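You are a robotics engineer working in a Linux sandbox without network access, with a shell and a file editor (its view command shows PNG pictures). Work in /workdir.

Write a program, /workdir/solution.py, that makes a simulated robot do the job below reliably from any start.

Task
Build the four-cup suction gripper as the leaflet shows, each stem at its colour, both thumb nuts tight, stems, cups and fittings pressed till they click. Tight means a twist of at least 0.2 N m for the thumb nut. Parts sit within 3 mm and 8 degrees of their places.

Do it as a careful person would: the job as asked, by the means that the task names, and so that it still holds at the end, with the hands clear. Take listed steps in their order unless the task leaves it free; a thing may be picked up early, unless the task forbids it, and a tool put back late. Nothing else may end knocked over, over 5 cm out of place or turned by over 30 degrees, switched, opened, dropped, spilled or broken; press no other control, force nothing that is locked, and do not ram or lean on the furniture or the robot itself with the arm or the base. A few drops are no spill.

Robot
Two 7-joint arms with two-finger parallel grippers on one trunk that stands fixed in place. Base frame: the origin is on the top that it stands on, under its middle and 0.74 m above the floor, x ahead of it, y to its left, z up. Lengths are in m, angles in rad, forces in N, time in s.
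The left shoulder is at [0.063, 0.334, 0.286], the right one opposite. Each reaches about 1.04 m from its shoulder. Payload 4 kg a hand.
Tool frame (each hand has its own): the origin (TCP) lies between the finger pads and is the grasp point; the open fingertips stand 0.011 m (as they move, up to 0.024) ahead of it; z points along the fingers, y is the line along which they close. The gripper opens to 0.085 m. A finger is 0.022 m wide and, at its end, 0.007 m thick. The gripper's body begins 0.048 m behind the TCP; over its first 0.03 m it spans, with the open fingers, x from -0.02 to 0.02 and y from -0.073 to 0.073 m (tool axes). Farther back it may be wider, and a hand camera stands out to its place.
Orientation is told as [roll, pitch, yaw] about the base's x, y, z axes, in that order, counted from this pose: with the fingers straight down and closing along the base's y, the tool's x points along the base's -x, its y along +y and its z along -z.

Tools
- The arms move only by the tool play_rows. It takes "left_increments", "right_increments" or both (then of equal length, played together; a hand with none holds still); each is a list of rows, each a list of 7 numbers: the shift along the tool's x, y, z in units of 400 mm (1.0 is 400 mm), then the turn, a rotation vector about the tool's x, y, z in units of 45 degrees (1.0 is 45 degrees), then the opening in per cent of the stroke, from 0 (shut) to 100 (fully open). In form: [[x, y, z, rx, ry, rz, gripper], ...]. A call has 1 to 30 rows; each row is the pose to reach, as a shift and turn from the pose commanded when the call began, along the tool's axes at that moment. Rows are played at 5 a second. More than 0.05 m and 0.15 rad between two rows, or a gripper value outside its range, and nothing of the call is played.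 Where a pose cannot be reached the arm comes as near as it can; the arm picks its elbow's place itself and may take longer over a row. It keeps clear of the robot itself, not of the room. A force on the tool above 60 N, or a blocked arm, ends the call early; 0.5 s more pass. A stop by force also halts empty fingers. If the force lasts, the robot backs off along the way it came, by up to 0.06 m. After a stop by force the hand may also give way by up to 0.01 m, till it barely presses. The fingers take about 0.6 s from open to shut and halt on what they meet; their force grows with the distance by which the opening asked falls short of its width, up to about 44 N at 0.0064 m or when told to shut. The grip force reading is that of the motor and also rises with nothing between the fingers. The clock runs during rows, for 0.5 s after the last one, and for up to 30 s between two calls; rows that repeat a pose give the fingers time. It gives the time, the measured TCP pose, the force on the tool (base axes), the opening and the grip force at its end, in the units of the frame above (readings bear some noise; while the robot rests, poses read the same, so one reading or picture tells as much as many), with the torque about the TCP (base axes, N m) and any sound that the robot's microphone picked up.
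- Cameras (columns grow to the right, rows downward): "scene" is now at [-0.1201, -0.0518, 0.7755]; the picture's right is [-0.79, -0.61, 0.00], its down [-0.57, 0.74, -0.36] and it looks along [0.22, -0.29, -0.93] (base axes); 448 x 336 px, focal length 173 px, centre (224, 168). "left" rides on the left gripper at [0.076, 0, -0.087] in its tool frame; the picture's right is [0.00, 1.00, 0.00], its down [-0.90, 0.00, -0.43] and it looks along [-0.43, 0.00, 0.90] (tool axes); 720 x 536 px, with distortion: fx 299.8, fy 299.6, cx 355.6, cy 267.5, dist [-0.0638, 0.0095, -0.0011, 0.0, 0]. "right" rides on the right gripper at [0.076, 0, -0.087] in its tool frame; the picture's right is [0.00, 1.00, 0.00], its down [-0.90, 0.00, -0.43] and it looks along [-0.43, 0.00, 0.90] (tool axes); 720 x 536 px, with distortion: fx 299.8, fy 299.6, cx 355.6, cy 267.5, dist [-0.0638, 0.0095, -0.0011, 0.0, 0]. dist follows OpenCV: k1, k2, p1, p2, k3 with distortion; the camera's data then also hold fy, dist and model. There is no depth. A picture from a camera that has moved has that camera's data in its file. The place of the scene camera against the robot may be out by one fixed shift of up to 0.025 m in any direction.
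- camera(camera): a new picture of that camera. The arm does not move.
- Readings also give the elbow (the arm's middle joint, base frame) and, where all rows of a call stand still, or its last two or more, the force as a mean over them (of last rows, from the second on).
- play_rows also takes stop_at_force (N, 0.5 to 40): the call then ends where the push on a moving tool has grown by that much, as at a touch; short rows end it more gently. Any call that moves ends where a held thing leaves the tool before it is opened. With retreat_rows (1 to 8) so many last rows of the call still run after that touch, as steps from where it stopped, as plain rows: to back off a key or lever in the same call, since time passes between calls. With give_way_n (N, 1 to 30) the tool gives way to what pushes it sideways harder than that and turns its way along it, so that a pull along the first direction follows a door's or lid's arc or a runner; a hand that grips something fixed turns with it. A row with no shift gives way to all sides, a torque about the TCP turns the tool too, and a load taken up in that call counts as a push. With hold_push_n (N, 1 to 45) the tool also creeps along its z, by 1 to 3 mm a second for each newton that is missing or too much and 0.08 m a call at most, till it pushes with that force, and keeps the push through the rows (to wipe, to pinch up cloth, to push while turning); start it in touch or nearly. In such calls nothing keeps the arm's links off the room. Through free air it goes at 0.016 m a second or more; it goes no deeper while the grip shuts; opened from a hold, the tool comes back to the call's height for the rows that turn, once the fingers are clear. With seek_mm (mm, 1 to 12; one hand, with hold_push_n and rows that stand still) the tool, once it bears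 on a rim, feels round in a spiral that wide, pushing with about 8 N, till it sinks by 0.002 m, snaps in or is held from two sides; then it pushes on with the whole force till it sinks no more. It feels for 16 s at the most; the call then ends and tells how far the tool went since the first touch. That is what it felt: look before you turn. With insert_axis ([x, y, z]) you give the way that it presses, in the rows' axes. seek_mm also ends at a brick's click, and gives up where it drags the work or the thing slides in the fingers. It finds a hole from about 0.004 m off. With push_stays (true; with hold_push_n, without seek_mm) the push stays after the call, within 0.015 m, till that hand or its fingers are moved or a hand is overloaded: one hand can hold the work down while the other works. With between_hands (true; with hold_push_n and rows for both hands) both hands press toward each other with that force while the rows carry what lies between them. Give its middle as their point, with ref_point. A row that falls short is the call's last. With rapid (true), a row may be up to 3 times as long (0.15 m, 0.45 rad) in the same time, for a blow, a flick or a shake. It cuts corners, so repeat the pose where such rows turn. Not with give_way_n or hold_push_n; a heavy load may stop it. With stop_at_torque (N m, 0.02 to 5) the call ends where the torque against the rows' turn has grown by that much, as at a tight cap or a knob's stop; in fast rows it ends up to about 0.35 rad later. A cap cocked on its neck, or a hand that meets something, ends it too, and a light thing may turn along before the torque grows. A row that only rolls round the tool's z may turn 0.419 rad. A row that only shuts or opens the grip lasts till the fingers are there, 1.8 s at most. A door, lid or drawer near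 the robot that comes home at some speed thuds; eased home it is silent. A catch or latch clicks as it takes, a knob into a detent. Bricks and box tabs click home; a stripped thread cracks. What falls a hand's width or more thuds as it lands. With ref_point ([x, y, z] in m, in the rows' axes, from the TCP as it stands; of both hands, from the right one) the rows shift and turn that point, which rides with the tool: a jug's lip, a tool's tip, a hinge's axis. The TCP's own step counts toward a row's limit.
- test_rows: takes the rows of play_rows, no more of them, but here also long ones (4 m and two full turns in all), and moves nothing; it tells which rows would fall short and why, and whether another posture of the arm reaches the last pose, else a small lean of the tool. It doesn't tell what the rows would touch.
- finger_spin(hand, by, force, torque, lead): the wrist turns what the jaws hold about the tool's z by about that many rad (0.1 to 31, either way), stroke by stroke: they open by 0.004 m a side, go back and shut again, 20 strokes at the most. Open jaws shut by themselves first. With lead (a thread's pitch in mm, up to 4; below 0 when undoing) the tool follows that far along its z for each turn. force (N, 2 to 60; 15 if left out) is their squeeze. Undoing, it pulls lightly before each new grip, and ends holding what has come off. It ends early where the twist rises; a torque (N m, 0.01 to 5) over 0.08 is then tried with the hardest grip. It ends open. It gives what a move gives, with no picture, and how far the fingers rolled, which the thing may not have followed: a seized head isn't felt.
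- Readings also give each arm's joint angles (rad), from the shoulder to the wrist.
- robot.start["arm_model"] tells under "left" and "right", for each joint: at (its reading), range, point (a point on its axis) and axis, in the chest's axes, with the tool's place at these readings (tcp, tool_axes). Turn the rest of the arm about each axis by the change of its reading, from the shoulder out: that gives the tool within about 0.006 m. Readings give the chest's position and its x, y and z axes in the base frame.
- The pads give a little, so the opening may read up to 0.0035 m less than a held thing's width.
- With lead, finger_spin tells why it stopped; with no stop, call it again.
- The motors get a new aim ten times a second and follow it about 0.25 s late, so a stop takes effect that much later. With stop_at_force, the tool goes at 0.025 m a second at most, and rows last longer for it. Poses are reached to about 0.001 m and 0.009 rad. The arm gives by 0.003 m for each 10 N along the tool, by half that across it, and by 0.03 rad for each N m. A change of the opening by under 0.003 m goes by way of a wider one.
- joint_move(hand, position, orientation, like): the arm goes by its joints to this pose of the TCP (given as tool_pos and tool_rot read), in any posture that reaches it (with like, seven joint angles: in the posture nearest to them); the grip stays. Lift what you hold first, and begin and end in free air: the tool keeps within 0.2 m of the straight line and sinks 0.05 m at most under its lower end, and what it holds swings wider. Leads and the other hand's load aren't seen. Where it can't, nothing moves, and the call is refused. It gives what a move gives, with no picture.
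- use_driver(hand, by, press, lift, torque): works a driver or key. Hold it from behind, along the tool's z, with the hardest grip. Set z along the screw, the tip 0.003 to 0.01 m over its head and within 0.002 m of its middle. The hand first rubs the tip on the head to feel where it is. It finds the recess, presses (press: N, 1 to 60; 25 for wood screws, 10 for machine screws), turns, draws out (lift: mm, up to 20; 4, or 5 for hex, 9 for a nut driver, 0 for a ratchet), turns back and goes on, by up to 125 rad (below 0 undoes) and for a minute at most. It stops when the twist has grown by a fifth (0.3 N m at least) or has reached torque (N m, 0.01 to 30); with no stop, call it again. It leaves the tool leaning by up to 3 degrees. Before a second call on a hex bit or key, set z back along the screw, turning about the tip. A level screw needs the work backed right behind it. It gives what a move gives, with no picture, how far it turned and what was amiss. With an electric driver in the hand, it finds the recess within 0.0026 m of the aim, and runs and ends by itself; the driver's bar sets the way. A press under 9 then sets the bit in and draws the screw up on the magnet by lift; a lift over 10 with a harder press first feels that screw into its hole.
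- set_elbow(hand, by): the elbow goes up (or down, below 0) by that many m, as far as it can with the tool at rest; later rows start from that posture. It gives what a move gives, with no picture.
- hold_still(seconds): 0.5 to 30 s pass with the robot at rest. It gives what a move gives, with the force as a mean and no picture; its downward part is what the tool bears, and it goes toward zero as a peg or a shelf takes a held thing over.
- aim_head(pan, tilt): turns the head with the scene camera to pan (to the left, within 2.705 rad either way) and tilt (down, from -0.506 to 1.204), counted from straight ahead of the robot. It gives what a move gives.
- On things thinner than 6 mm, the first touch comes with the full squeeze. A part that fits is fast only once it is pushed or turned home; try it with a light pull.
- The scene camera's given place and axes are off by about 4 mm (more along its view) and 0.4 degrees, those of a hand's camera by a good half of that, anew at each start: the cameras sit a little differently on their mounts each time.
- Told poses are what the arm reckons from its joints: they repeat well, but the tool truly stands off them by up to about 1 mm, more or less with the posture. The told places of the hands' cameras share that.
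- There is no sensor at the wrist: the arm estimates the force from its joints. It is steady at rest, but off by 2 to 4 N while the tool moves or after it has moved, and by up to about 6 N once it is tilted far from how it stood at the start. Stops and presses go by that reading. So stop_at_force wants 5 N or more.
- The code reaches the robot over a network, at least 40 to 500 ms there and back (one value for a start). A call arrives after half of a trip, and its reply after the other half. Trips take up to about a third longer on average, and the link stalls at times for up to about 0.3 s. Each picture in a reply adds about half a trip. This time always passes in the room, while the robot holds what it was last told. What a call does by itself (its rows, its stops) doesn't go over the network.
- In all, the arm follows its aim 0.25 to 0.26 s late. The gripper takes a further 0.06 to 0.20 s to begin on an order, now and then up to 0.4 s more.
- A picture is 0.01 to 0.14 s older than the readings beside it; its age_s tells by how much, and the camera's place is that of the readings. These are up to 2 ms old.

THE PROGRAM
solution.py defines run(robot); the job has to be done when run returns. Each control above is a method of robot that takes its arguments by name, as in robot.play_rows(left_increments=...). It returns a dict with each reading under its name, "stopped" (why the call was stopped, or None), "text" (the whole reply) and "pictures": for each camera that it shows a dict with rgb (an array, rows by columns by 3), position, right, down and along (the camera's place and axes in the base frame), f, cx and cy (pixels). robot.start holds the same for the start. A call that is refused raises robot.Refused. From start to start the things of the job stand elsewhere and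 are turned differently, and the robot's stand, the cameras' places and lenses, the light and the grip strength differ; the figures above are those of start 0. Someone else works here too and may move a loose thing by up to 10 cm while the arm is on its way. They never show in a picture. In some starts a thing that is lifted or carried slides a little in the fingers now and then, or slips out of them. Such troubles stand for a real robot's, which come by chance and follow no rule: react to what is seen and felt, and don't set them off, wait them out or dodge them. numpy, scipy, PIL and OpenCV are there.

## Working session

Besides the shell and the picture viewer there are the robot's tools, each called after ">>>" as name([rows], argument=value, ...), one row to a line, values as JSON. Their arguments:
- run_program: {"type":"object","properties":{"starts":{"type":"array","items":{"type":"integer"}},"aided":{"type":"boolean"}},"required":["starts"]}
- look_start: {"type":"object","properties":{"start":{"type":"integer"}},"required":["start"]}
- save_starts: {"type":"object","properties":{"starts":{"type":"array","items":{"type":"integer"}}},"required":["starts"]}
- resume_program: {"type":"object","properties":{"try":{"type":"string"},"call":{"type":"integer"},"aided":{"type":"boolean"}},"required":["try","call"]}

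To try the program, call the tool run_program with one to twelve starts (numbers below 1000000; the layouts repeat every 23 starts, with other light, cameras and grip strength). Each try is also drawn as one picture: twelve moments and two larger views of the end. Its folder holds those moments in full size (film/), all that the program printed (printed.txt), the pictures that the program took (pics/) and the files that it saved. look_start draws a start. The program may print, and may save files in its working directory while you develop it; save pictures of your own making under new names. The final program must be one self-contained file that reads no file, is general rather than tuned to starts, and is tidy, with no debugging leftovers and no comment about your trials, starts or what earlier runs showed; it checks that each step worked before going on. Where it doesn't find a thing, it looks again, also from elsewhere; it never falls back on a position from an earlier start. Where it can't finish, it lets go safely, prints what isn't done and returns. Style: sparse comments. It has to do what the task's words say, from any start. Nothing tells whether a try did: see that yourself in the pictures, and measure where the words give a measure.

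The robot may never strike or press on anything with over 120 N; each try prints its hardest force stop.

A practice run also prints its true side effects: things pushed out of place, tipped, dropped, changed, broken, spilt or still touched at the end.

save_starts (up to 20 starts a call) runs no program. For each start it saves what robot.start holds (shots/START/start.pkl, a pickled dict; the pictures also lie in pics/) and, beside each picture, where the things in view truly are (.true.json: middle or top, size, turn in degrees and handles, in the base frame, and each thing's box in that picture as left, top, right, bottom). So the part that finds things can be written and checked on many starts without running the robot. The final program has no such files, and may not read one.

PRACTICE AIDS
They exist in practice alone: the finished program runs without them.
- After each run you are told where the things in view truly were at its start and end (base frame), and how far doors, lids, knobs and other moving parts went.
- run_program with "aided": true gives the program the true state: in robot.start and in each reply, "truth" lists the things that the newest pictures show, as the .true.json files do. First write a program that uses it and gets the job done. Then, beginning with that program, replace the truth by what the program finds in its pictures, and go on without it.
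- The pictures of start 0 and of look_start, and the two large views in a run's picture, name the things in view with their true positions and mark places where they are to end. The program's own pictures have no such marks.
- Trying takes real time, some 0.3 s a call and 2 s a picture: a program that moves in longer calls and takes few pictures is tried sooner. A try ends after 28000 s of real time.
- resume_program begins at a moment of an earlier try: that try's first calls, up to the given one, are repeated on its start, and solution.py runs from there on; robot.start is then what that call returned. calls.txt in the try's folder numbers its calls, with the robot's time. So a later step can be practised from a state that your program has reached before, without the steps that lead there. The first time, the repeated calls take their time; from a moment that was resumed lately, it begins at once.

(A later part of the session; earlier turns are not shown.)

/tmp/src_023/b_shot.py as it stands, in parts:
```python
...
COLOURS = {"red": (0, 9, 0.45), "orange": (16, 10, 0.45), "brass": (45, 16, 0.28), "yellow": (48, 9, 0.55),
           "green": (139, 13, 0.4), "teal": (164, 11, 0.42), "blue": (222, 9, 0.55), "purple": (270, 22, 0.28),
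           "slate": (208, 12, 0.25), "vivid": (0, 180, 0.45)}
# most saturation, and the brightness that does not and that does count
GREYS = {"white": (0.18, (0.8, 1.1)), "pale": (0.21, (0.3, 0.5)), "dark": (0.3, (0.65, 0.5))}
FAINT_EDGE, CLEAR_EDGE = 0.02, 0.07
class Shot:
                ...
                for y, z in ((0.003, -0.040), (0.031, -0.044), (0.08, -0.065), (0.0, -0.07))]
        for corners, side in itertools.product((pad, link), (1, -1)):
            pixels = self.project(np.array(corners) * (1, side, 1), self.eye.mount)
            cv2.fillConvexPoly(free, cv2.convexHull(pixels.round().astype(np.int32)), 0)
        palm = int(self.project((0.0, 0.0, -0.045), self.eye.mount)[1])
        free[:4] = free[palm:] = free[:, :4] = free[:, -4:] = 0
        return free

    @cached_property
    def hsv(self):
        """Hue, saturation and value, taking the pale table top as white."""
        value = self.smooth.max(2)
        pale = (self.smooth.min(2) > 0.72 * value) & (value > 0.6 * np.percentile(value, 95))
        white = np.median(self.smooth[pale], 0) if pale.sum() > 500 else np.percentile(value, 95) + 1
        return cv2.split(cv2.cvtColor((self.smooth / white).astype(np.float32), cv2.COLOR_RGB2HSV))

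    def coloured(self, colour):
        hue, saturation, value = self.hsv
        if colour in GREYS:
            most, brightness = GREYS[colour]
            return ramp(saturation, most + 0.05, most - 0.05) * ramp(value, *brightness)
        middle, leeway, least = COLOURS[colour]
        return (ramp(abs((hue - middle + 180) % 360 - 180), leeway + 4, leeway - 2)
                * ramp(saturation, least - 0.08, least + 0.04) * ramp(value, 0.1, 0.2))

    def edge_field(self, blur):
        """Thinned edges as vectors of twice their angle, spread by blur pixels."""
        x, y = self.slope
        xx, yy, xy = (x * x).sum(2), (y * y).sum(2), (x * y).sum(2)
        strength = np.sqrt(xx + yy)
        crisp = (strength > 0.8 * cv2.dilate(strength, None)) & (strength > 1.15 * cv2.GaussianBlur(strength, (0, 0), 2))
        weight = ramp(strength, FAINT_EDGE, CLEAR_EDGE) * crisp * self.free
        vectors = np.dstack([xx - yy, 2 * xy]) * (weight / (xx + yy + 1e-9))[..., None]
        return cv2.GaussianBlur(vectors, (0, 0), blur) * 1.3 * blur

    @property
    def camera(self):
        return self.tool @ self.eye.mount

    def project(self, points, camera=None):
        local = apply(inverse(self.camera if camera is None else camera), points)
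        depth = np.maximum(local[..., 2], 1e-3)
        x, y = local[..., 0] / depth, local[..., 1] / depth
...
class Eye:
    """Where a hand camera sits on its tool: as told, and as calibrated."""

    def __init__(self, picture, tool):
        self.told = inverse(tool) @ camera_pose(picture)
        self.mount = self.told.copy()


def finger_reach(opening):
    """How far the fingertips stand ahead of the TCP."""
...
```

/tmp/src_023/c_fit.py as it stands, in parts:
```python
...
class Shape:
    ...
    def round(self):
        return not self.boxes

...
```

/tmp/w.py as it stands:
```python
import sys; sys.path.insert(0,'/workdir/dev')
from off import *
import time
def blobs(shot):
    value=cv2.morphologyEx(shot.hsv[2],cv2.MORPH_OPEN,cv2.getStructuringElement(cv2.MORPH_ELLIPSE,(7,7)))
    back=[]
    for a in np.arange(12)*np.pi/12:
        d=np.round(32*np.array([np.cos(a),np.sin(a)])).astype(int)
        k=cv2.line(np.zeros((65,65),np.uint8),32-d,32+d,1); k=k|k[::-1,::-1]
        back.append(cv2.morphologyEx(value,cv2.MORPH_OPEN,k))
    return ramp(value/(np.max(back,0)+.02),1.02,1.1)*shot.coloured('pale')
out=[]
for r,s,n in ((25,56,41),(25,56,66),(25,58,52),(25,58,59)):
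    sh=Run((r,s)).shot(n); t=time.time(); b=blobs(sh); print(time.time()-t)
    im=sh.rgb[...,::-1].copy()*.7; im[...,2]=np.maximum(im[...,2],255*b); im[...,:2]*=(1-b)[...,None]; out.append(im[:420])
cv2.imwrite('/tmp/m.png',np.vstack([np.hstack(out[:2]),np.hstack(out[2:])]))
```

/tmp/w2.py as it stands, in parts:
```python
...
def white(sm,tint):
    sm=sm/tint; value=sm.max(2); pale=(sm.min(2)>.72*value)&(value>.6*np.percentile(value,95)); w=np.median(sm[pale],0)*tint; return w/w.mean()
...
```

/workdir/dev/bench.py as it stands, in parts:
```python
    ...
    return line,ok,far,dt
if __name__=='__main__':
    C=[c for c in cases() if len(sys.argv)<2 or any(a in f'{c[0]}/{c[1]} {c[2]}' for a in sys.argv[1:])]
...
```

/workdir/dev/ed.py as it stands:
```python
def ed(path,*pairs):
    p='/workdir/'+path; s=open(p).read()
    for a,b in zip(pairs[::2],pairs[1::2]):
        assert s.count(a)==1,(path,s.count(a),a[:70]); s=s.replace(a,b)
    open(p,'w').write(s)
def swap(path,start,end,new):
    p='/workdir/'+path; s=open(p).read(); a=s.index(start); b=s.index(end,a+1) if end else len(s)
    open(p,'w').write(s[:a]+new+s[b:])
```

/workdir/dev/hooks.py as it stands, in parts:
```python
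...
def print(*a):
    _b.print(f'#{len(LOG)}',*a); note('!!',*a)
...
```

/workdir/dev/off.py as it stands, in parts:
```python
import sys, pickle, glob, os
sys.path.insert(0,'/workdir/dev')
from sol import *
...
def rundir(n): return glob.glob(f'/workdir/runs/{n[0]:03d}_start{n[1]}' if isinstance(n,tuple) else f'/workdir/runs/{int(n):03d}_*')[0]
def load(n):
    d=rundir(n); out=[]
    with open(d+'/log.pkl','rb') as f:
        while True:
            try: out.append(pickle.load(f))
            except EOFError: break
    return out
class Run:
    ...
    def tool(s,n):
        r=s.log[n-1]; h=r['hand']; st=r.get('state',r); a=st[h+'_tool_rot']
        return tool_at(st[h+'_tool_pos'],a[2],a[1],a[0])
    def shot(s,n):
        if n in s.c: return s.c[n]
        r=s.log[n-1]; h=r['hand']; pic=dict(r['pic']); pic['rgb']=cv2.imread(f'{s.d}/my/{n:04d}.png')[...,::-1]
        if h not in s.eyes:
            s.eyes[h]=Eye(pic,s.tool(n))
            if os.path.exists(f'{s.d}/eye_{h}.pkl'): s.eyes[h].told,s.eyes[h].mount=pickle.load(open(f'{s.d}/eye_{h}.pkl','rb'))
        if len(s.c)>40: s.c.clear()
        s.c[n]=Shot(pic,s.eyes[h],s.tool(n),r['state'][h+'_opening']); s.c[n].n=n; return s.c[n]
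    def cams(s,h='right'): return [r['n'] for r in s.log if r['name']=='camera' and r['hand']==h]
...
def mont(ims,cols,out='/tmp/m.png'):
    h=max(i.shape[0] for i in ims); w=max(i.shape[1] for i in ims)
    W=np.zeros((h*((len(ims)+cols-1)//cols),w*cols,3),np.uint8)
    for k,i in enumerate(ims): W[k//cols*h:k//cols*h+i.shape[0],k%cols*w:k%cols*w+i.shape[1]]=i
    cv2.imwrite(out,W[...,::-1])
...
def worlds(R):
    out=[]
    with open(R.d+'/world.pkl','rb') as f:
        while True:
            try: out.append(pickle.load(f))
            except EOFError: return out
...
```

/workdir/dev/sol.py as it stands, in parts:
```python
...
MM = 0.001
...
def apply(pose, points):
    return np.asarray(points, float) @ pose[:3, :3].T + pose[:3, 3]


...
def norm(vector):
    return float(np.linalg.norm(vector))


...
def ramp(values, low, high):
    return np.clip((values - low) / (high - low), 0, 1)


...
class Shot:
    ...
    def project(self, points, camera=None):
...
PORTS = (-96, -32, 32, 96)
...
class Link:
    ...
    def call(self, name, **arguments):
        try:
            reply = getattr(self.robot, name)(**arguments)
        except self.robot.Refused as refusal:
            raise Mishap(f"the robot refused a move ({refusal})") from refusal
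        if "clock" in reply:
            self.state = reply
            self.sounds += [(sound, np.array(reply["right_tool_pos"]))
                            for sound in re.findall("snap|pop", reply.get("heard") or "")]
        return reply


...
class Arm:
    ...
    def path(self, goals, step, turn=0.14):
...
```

```bash
cd /workdir && cat > /tmp/e4.py <<'EOF'
from ed import *
swap('src/b_shot.py','    @cached_property\n    def hsv','        middle, leeway, least = COLOURS','''    @cached_property
    def hsv(self):
        """Hue, saturation and value, taking the pale table top as white."""
        hue, saturation, value = cv2.split(cv2.cvtColor(self.smooth / self.eye.tint, cv2.COLOR_RGB2HSV))
        bright = np.percentile(value, 95)
        pale = (saturation < 0.28) & (value > 0.6 * bright)
        return hue, saturation, value / float(np.median(value[pale]) if pale.sum() > 500 else bright + 1e-3)

    @cached_property
    def blobs(self):
        """Patches that are brighter than all that is round them; long strips and lettering do not count."""
        value, disc = self.hsv[2], cv2.getStructuringElement(cv2.MORPH_ELLIPSE, (7, 7))
        plain, ground = cv2.morphologyEx(value, cv2.MORPH_CLOSE, disc), 0
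        for end in 40 * np.exp(1j * np.pi * np.arange(16) / 16):
            x, y = round(end.real), round(end.imag)
            line = cv2.line(np.zeros((81, 81), np.uint8), (40 - x, 40 - y), (40 + x, 40 + y), 1)
            ground = np.maximum(ground, cv2.morphologyEx(plain, cv2.MORPH_OPEN, line | line[::-1, ::-1]))
        return ramp(cv2.morphologyEx(value, cv2.MORPH_OPEN, disc) / (ground + 0.02), 1.0, 1.08)

    def coloured(self, colour):
        hue, saturation, value = self.hsv
        if colour == "white":
            return self.coloured("pale") * self.blobs
        if colour in GREYS:
            most, brightness = GREYS[colour]
            return ramp(saturation, most + 0.05, most - 0.05) * ramp(value, *brightness)
''')
ed('src/b_shot.py','GREYS = {"white": (0.18, (0.8, 1.1)), "pale"','GREYS = {"pale"',
'''    """Where a hand camera sits on its tool: as told, and as calibrated."""
''','''    """Where a hand camera sits on its tool, as told and as calibrated, and the tint that the table has for it."""
''',
'''        self.mount = self.told.copy()
''','''        self.mount = self.told.copy()
        pixels = np.asarray(picture["rgb"])[..., :3].reshape(-1, 3).astype(np.float32)
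        self.tint = np.median(pixels[pixels.sum(1) >= np.percentile(pixels.sum(1), 70)], 0) + 1
''')
EOF
PYTHONPATH=dev python3 /tmp/e4.py; ./build.sh; sed -i 's/b=blobs(sh)/b=sh.coloured("white")/' /tmp/w.py; python3 /tmp/w.py 2>/dev/null; rm -f /tmp/cases.pkl; python3 dev/bench.py plug; cat src/c_fit.py | sed -n 1,125p
```

```text
0.0679633617401123
0.06734991073608398
0.0650186538696289
0.06375718116760254
20/23#90 plug far7 false0.27 t0 m0.64 e1 a4            | 20/27#48 plug far3 false0.35 t0 m0.78 e2 a6            | 22/32#82 plug far6 false0.00 t0 m0.75 e1 a2           
22/33#48 plug far4 false0.00 t0 m0.75 e1 a2            | 22/35#62 plug far5 false0.07 t0 m0.66 e1 a3            | 22/40#90 plug far7 false0.17 t0 m0.64 e1 a6           
23/45#62 plug far6 false0.36 t0 m0.65 e1 a2            | 25/55#62 plug far5 false0.00 t0 m0.81 e0 a3            | 25/56#48 plug far0 false0.35 t0 m0.74 e1 a10          
25/56#60 plug far23 false0.30 t0 m0.81 e1 a5           | 25/56#105 plug far99 false0.35                         | 25/58#63 plug far10 false0.43 t0 m0.38 e0 a4          
25/58#84 plug far22 false0.33 t0 bad                   | 25/63#82 plug far6 false0.22 t0 m0.75 e0 a5            | 25/63#111 plug far6 false0.00 t0 m0.75 e1 a5          
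near 12 / 12 far 1 / 2 t 2.5496012106000006

# ---------------------------------------------------------------- edge models

ELEVATIONS = np.arange(-85, 90, 10) * DEG
RANDOM = np.random.default_rng(0)


def some(rows, count):
    return rows[np.resize(RANDOM.permutation(len(rows)), count)]


class Shape:
    """The edges, solids and colours of a thing in its own frame, given in mm."""

    def __init__(self):
        self.points, self.tangents = np.zeros((0, 3)), np.zeros((0, 3))
        self.skin, self.colours = np.zeros((0, 3)), np.zeros(0, object)
        self.cones, self.boxes, self.profiles = [], [], []

    def edge(self, points, tangents):
        self.points = np.r_[self.points, points * MM]
        self.tangents = np.r_[self.tangents, np.broadcast_to(tangents, points.shape)]
        return self

    def ring(self, radius, z, x=0.0):
        angle = np.linspace(0, 2 * np.pi, int(10 + 2.7 * radius), endpoint=False)
        cos, sin = np.cos(angle), np.sin(angle)
        return self.edge(np.c_[x + radius * cos, radius * sin, z + 0 * cos], np.c_[-sin, cos, 0 * cos])

    def rectangle(self, length, width, z, x=0.0, y=0.0, spacing=4.1):
        corners = np.array([(x + i * length / 2, y + j * width / 2, z) for i, j in ((1, 1), (-1, 1), (-1, -1), (1, -1))])
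        for a, b in zip(corners, np.roll(corners, 1, 0)):
            count = int(norm(b - a) / spacing) + 1
            self.edge(a + np.outer((np.arange(count) + 1) / (count + 1), b - a), (b - a) / norm(b - a))
        return self

    def cover(self, points, colour):
        self.skin = np.r_[self.skin, np.array(points) * MM]
        self.colours = np.r_[self.colours, [colour] * len(points)]

    def box(self, length, width, foot, top, colour, x=0.0, y=0.0, spacing=4.1):
        self.boxes.append(np.array([(x, y, (foot + top) / 2), (length / 2, width / 2, (top - foot) / 2)]) * MM)
        along, across = (np.linspace(-size / 2, size / 2, int(size / 1.4) + 2) for size in (length, width))
        self.cover(list(itertools.product(x + along, y + across, [top])), colour)
        return self.rectangle(length, width, top, x, y, spacing)

    def turned(self, profile, colour="", x=0.0):
        """A solid of revolution from (radius, z) pairs, foot first; only its outline counts as an edge."""
        profile = np.array(profile, float)
        self.profiles.append((x * MM, profile * MM))
        closed = np.r_[profile[:1] * (0, 1), profile, profile[-1:] * (0, 1)]
        for a, b in zip(closed, closed[1:]):
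            count = int((b[1] - a[1]) / 1.3)
            self.cones += [(x * MM, *((a + (b - a) * (k + 0.5) / count) * MM), (b[0] - a[0]) / (b[1] - a[1]))
                           for k in range(count)]
            self.cover([(x + radius * np.cos(angle), radius * np.sin(angle), z)
                        for radius, z in np.linspace(a, b, int(norm(b - a) / 1.4) + 2)
                        for angle in np.linspace(0, 2 * np.pi, int(4.5 * radius) + 1, endpoint=False)], colour)
        return self

    @property
    def round(self):
        return not self.boxes

    @cached_property
    def middle(self):
        return UP * self.skin[:, 2].max() / 2

    @cached_property
    def radius(self):
        return np.linalg.norm(self.skin - self.middle, axis=1).max()

    @cached_property
    def hull(self):
        return some(self.skin, 60) if self.round else some(self.skin, 150) * (1, 1, 0)

    @cached_property
    def aspects(self):
        """For each elevation of the eye: samples of the edges in sight, and weighted samples for each colour."""
        edges, patches = [], {colour: [] for colour in sorted(set(self.colours) - {""})}
        for elevation in ELEVATIONS if self.round else ELEVATIONS[-1:]:
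            view = frame(self.middle, (0, -elevation, 0))
            eye = apply(view, (0.25, 0, 0))
            points, tangents = self.contour(eye)
            edges.append(some(np.c_[points, tangents][~self.hides(points, eye)], 48 if self.round else 120))
            for colour, samples in patches.items():
                samples.append(self.colour_samples(colour, view))
        return np.array(edges, np.float32), {colour: np.array(patch, np.float32) for colour, patch in patches.items()}

    def colour_samples(self, colour, view, count=24):
        """Points that show a colour from the view's x axis, and points beside them, of negative weight, that must not."""
        skin = apply(inverse(view), self.skin)
        order = np.argsort(-skin[:, 0])
        front = order[np.unique((skin[order, 1:] / (2 * MM)).round(), axis=0, return_index=True)[1]]
        own = front[self.colours[front] == colour]
        if not len(own):
            return np.zeros((2 * count, 4))
        weight = np.full(count, np.sqrt(len(own)))
        if colour in GREYS or not self.round:
            return np.c_[some(self.skin[own], 2 * count) * ((0.9, 0.9, 1) if self.round else 1), np.r_[weight, weight] / 2]
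        grid = np.mgrid[-36:37, -36:37].reshape(2, -1).T * MM
        distance, nearest = KDTree(skin[own, 1:]).query(grid)
        around = np.c_[skin[own[nearest], 0], grid][abs(distance - 2.4 * MM) < 0.6 * MM]
        return np.r_[np.c_[some(self.skin[own], count) * (0.9, 0.9, 1), weight], np.c_[apply(view, some(around, count)), -weight]]

    def contour(self, eye):
        if not self.cones:
            return self.points, self.tangents
        x, radius, z, slope = np.array(self.cones * 2).T
        side = np.repeat((1, -1), len(self.cones))
        grazing = (radius + slope * (eye[2] - z)) / np.hypot(eye[0] - x, eye[1] + 1e-9)
        angle = np.arctan2(eye[1], eye[0] - x) + side * np.arccos(np.clip(grazing, -1, 1))
        radius = np.where(abs(grazing) < 1, radius, 0)
        cos, sin = np.cos(angle), np.sin(angle)
        return (np.r_[self.points, np.c_[x + radius * cos, radius * sin, z]],
                np.r_[self.tangents, np.c_[slope * cos, slope * sin, 1 + 0 * z]])

    def contains(self, points, margin):
        inside = np.zeros(points.shape[:-1], bool)
        for middle, half in self.boxes:
            inside |= (abs(points - middle) < half + margin).all(-1)
        for x, profile in self.profiles:
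            z = points[..., 2]
            radius = np.interp(z, profile[:, 1], profile[:, 0])
            inside |= ((np.hypot(points[..., 0] - x, points[..., 1]) < radius + margin)
```

```bash
cd /workdir && sed -n 125,209p src/c_fit.py; cat > dev/pockets.py <<'EOF'
# collects (run,start,call,body,filled ports) for pictures that show the open body
import sys; sys.path.insert(0,'/workdir/dev')
from off import *
out=[]
for d in sorted(glob.glob('/workdir/runs/02[2356789]_*')):
    r=int(d.split('/')[-1][:3]); s=int(d.split('start')[1]); R=Run((r,s)); W=worlds(R)
    for n in R.cams():
        w=[w for w in W if w['n']<=n]; 
        if len(w)<2: continue
        w=w[-1]; T=R.log[n-1].get('truth',[]); b=[t for t in T if t['name']=='gripper body']
        if not b or R.log[n-1]['state']['right_opening']<.08 or any(t['name']=='gasket' and abs(t['centre'][1]+.31)<.1 for t in T) or any(p[0]=='gasket' and p[5] for p in w['parts']): continue
        if norm((R.tool(n)-w['body'])[:2,3])>.17 or norm(b[0]['centre'][:2]-w['body'][:2,3])>.004: continue
        filled={u for u in PORTS if any(t['name']=='filter plug' and norm(apply(w['body'],(u*MM,0,.027))-t['centre'])<.005 for t in T) or any(p[0]=='filter plug' and p[5] and p[4]==u for p in w['parts'])}
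        rec=dict(R.log[n-1]); rec.pop('truth'); out.append((r,s,n,w['body'],filled,rec))
pickle.dump(out,open('/tmp/pockets.pkl','wb')); print(len(out))
EOF
python3 dev/pockets.py; cat > /tmp/p1.py <<'EOF'
import sys; sys.path.insert(0,'/workdir/dev')
from off import *
C=pickle.load(open('/tmp/pockets.pkl','rb'))
def shot_of(c):
    r,s,n,body,filled,rec=c; R=Run.__new__(Run); R.d=rundir((r,s)); R.eyes={}; R.c={}; R.log={n-1:rec}; return R.shot(n)
def crop(c,u):
    q=shot_of(c); x,y=q.project(apply(c[3],(u*MM,0,.034))).astype(int); im=cv2.getRectSubPix(q.rgb.astype(np.uint8),(50,50),(float(x),float(y)))
    return cv2.putText(cv2.resize(im,None,fx=2.2,fy=2.2,interpolation=cv2.INTER_CUBIC),f'{c[1]}#{c[2]}',(1,10),0,.35,(255,0,0))
if __name__=='__main__':
  rng=np.random.default_rng(0); ims=[]
  for want in (True,False):
    L=[(c,u) for c in C for u in PORTS if (u in c[4])==want and abs(c[5]['state']['right_tool_pos'][1]-c[3][1,3]-u*MM)<.07]
    ims+=[crop(*L[k]) for k in rng.choice(len(L),24,replace=False)]
  mont(ims,12)
EOF
python3 /tmp/p1.py
```

```text
            inside |= ((np.hypot(points[..., 0] - x, points[..., 1]) < radius + margin)
                       & (z > profile[0, 1] - margin) & (z < profile[-1, 1] + margin))
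        return inside

    def hides(self, points, eye, margin=-0.15 * MM):
        towards = unit(eye - points)
        steps = np.r_[0.6:6:0.9, 6:100:2.0] * MM
        return self.contains(points[:, None] + towards[:, None] * steps[:, None], margin).any(1)


@dataclass
class Sight:
    """One shape at a supposed pose in one picture; others are the (shape, pose) that may hide it."""
    shot: Shot
    shape: Shape
    pose: np.ndarray
    others: tuple = ()
    camera: np.ndarray = None

    def __post_init__(self):
        if self.camera is None:
            self.camera = self.shot.camera
        self.eye = apply(inverse(self.pose), self.camera[:3, 3])
        self.points, self.tangents = self.shape.contour(self.eye)
        self.pixels = self.shot.project(apply(self.pose, self.points), self.camera)

    def normals(self):
        along = self.shot.project(apply(self.pose, self.points + 1e-4 * self.tangents), self.camera) - self.pixels
        return unit(along[:, ::-1] * (1, -1))

    def visible(self):
        index = np.flatnonzero(sample(self.shot.free, self.pixels) > 0.99)
        index = index[~self.shape.hides(self.points[index], self.eye)]
        for shape, pose in self.others:
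            into = inverse(pose) @ self.pose
            index = index[~shape.hides(apply(into, self.points[index]), apply(into, self.eye), 0)]
        return index

    def edges(self, index, reach):
        """For each model point: its normal, the distance to the likeliest edge along it, and that edge's weight."""
        normals = self.normals()[index]
        offsets = np.arange(-reach - 0.5, reach + 0.6, 0.5)
        pixels = self.pixels[index, None] + normals[:, None] * offsets[:, None]
        strength = edge_strength(self.shot, pixels, normals[:, None])
        before, middle, after = strength[:, :-2], strength[:, 1:-1], strength[:, 2:]
        peak = (middle >= before) & (middle > after) & (sample(self.shot.free, pixels[:, 1:-1]) > 0.99)
        merit = peak * np.sqrt(middle) * np.exp(-0.7 * (offsets[1:-1] / reach) ** 2)
        best = (np.arange(len(index)), merit.argmax(1))
        a, b, c = before[best], middle[best], after[best]
        distance = offsets[1:-1][best[1]] + 0.25 * np.clip((a - c) / np.minimum(a - 2 * b + c, -1e-9), -1, 1)
        return normals, distance, peak[best] * ramp(b, FAINT_EDGE, CLEAR_EDGE)


def edge_strength(shot, pixels, normals):
    across = sample(shot.slope[0], pixels) * normals[..., :1] + sample(shot.slope[1], pixels) * normals[..., 1:]
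    return np.linalg.norm(across, axis=-1)


def fit(scene, spread, reaches=(5, 3, 2, 1.5, 1.5), start=None):
    """Finds the parameters that lay the sights of scene(parameters) on the pictures' edges.

    spread is how far each parameter is expected from zero. Returns them with the share of edge points that agree.
    """
    spread = np.array(spread, float)
    values = np.zeros(len(spread)) if start is None else np.array(start, float)
    for reach in reaches:
        sights = scene(values)
        indices = [sight.visible() for sight in sights]
        if sum(map(len, indices)) < 10:
            return values, 0.0
        normals, distance, weight = map(np.concatenate, zip(*(s.edges(i, reach) for s, i in zip(sights, indices))))

        def across(others):
            return (np.concatenate([s.pixels[i] for s, i in zip(others, indices)]) * normals).sum(1)

        jacobian = np.column_stack([across(scene(values + 1e-5 * axis)) - across(sights)
                                    for axis in np.eye(len(values))]) / 1e-5
        step, prior = np.zeros(len(values)), 1 / spread ** 2
        for scale in np.geomspace(reach, max(reach / 5, 0.5), 5):
            trust = weight / (1 + ((distance - jacobian @ step) / scale) ** 2) ** 2
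            step = np.linalg.solve(jacobian.T * trust @ jacobian + np.diag(prior),
                                   jacobian.T @ (trust * distance) - prior * values)
        values = values + step
    return values, float(np.mean(weight * (abs(distance - jacobian @ step) < 1.0)))

278
```

View /tmp/m.png

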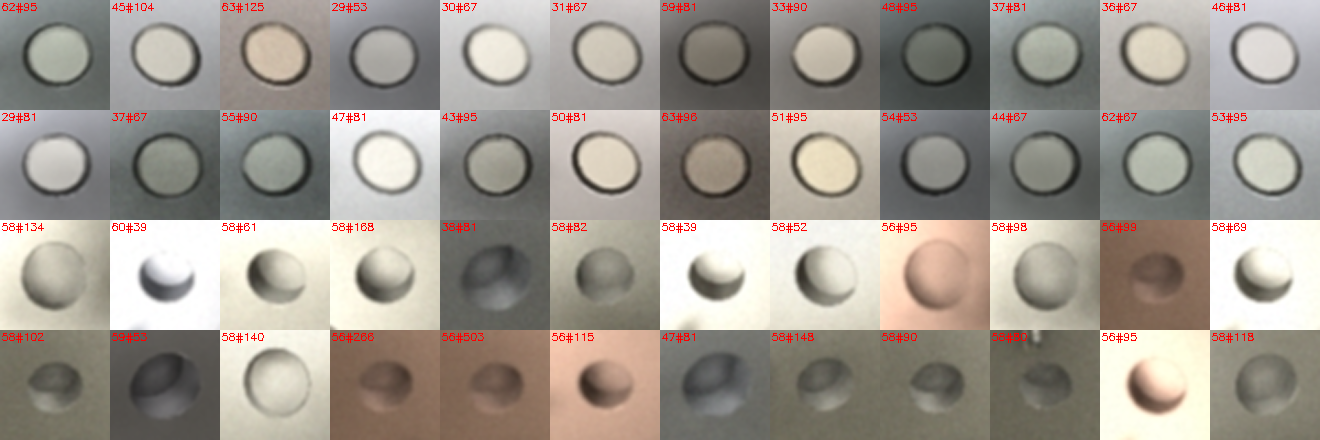

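```bash
cd /workdir; wc -l src/*; ls /tmp/*.py /tmp/*.pkl
```

```text
  113 src/a_geom.py
  135 src/b_shot.py
  209 src/c_fit.py
  112 src/d_kit.py
  174 src/e_arm.py
  186 src/f_find.py
  205 src/g_room.py
  217 src/h_hand.py
  495 src/i_job.py
 1846 total
/tmp/a.py
/tmp/b.py
/tmp/cases.pkl
/tmp/e1.py
/tmp/e2.py
/tmp/e3.py
/tmp/e4.py
/tmp/j.py
/tmp/k.py
/tmp/n.py
/tmp/n2.py
/tmp/n3.py
/tmp/n4.py
/tmp/p.py
/tmp/p1.py
/tmp/pockets.pkl
/tmp/q.py
/tmp/slides.py
/tmp/t1.py
/tmp/t2.py
/tmp/t3.py
/tmp/t4.py
/tmp/t5.py
/tmp/t6.py
/tmp/v.py
/tmp/w.py
/tmp/w2.py
```

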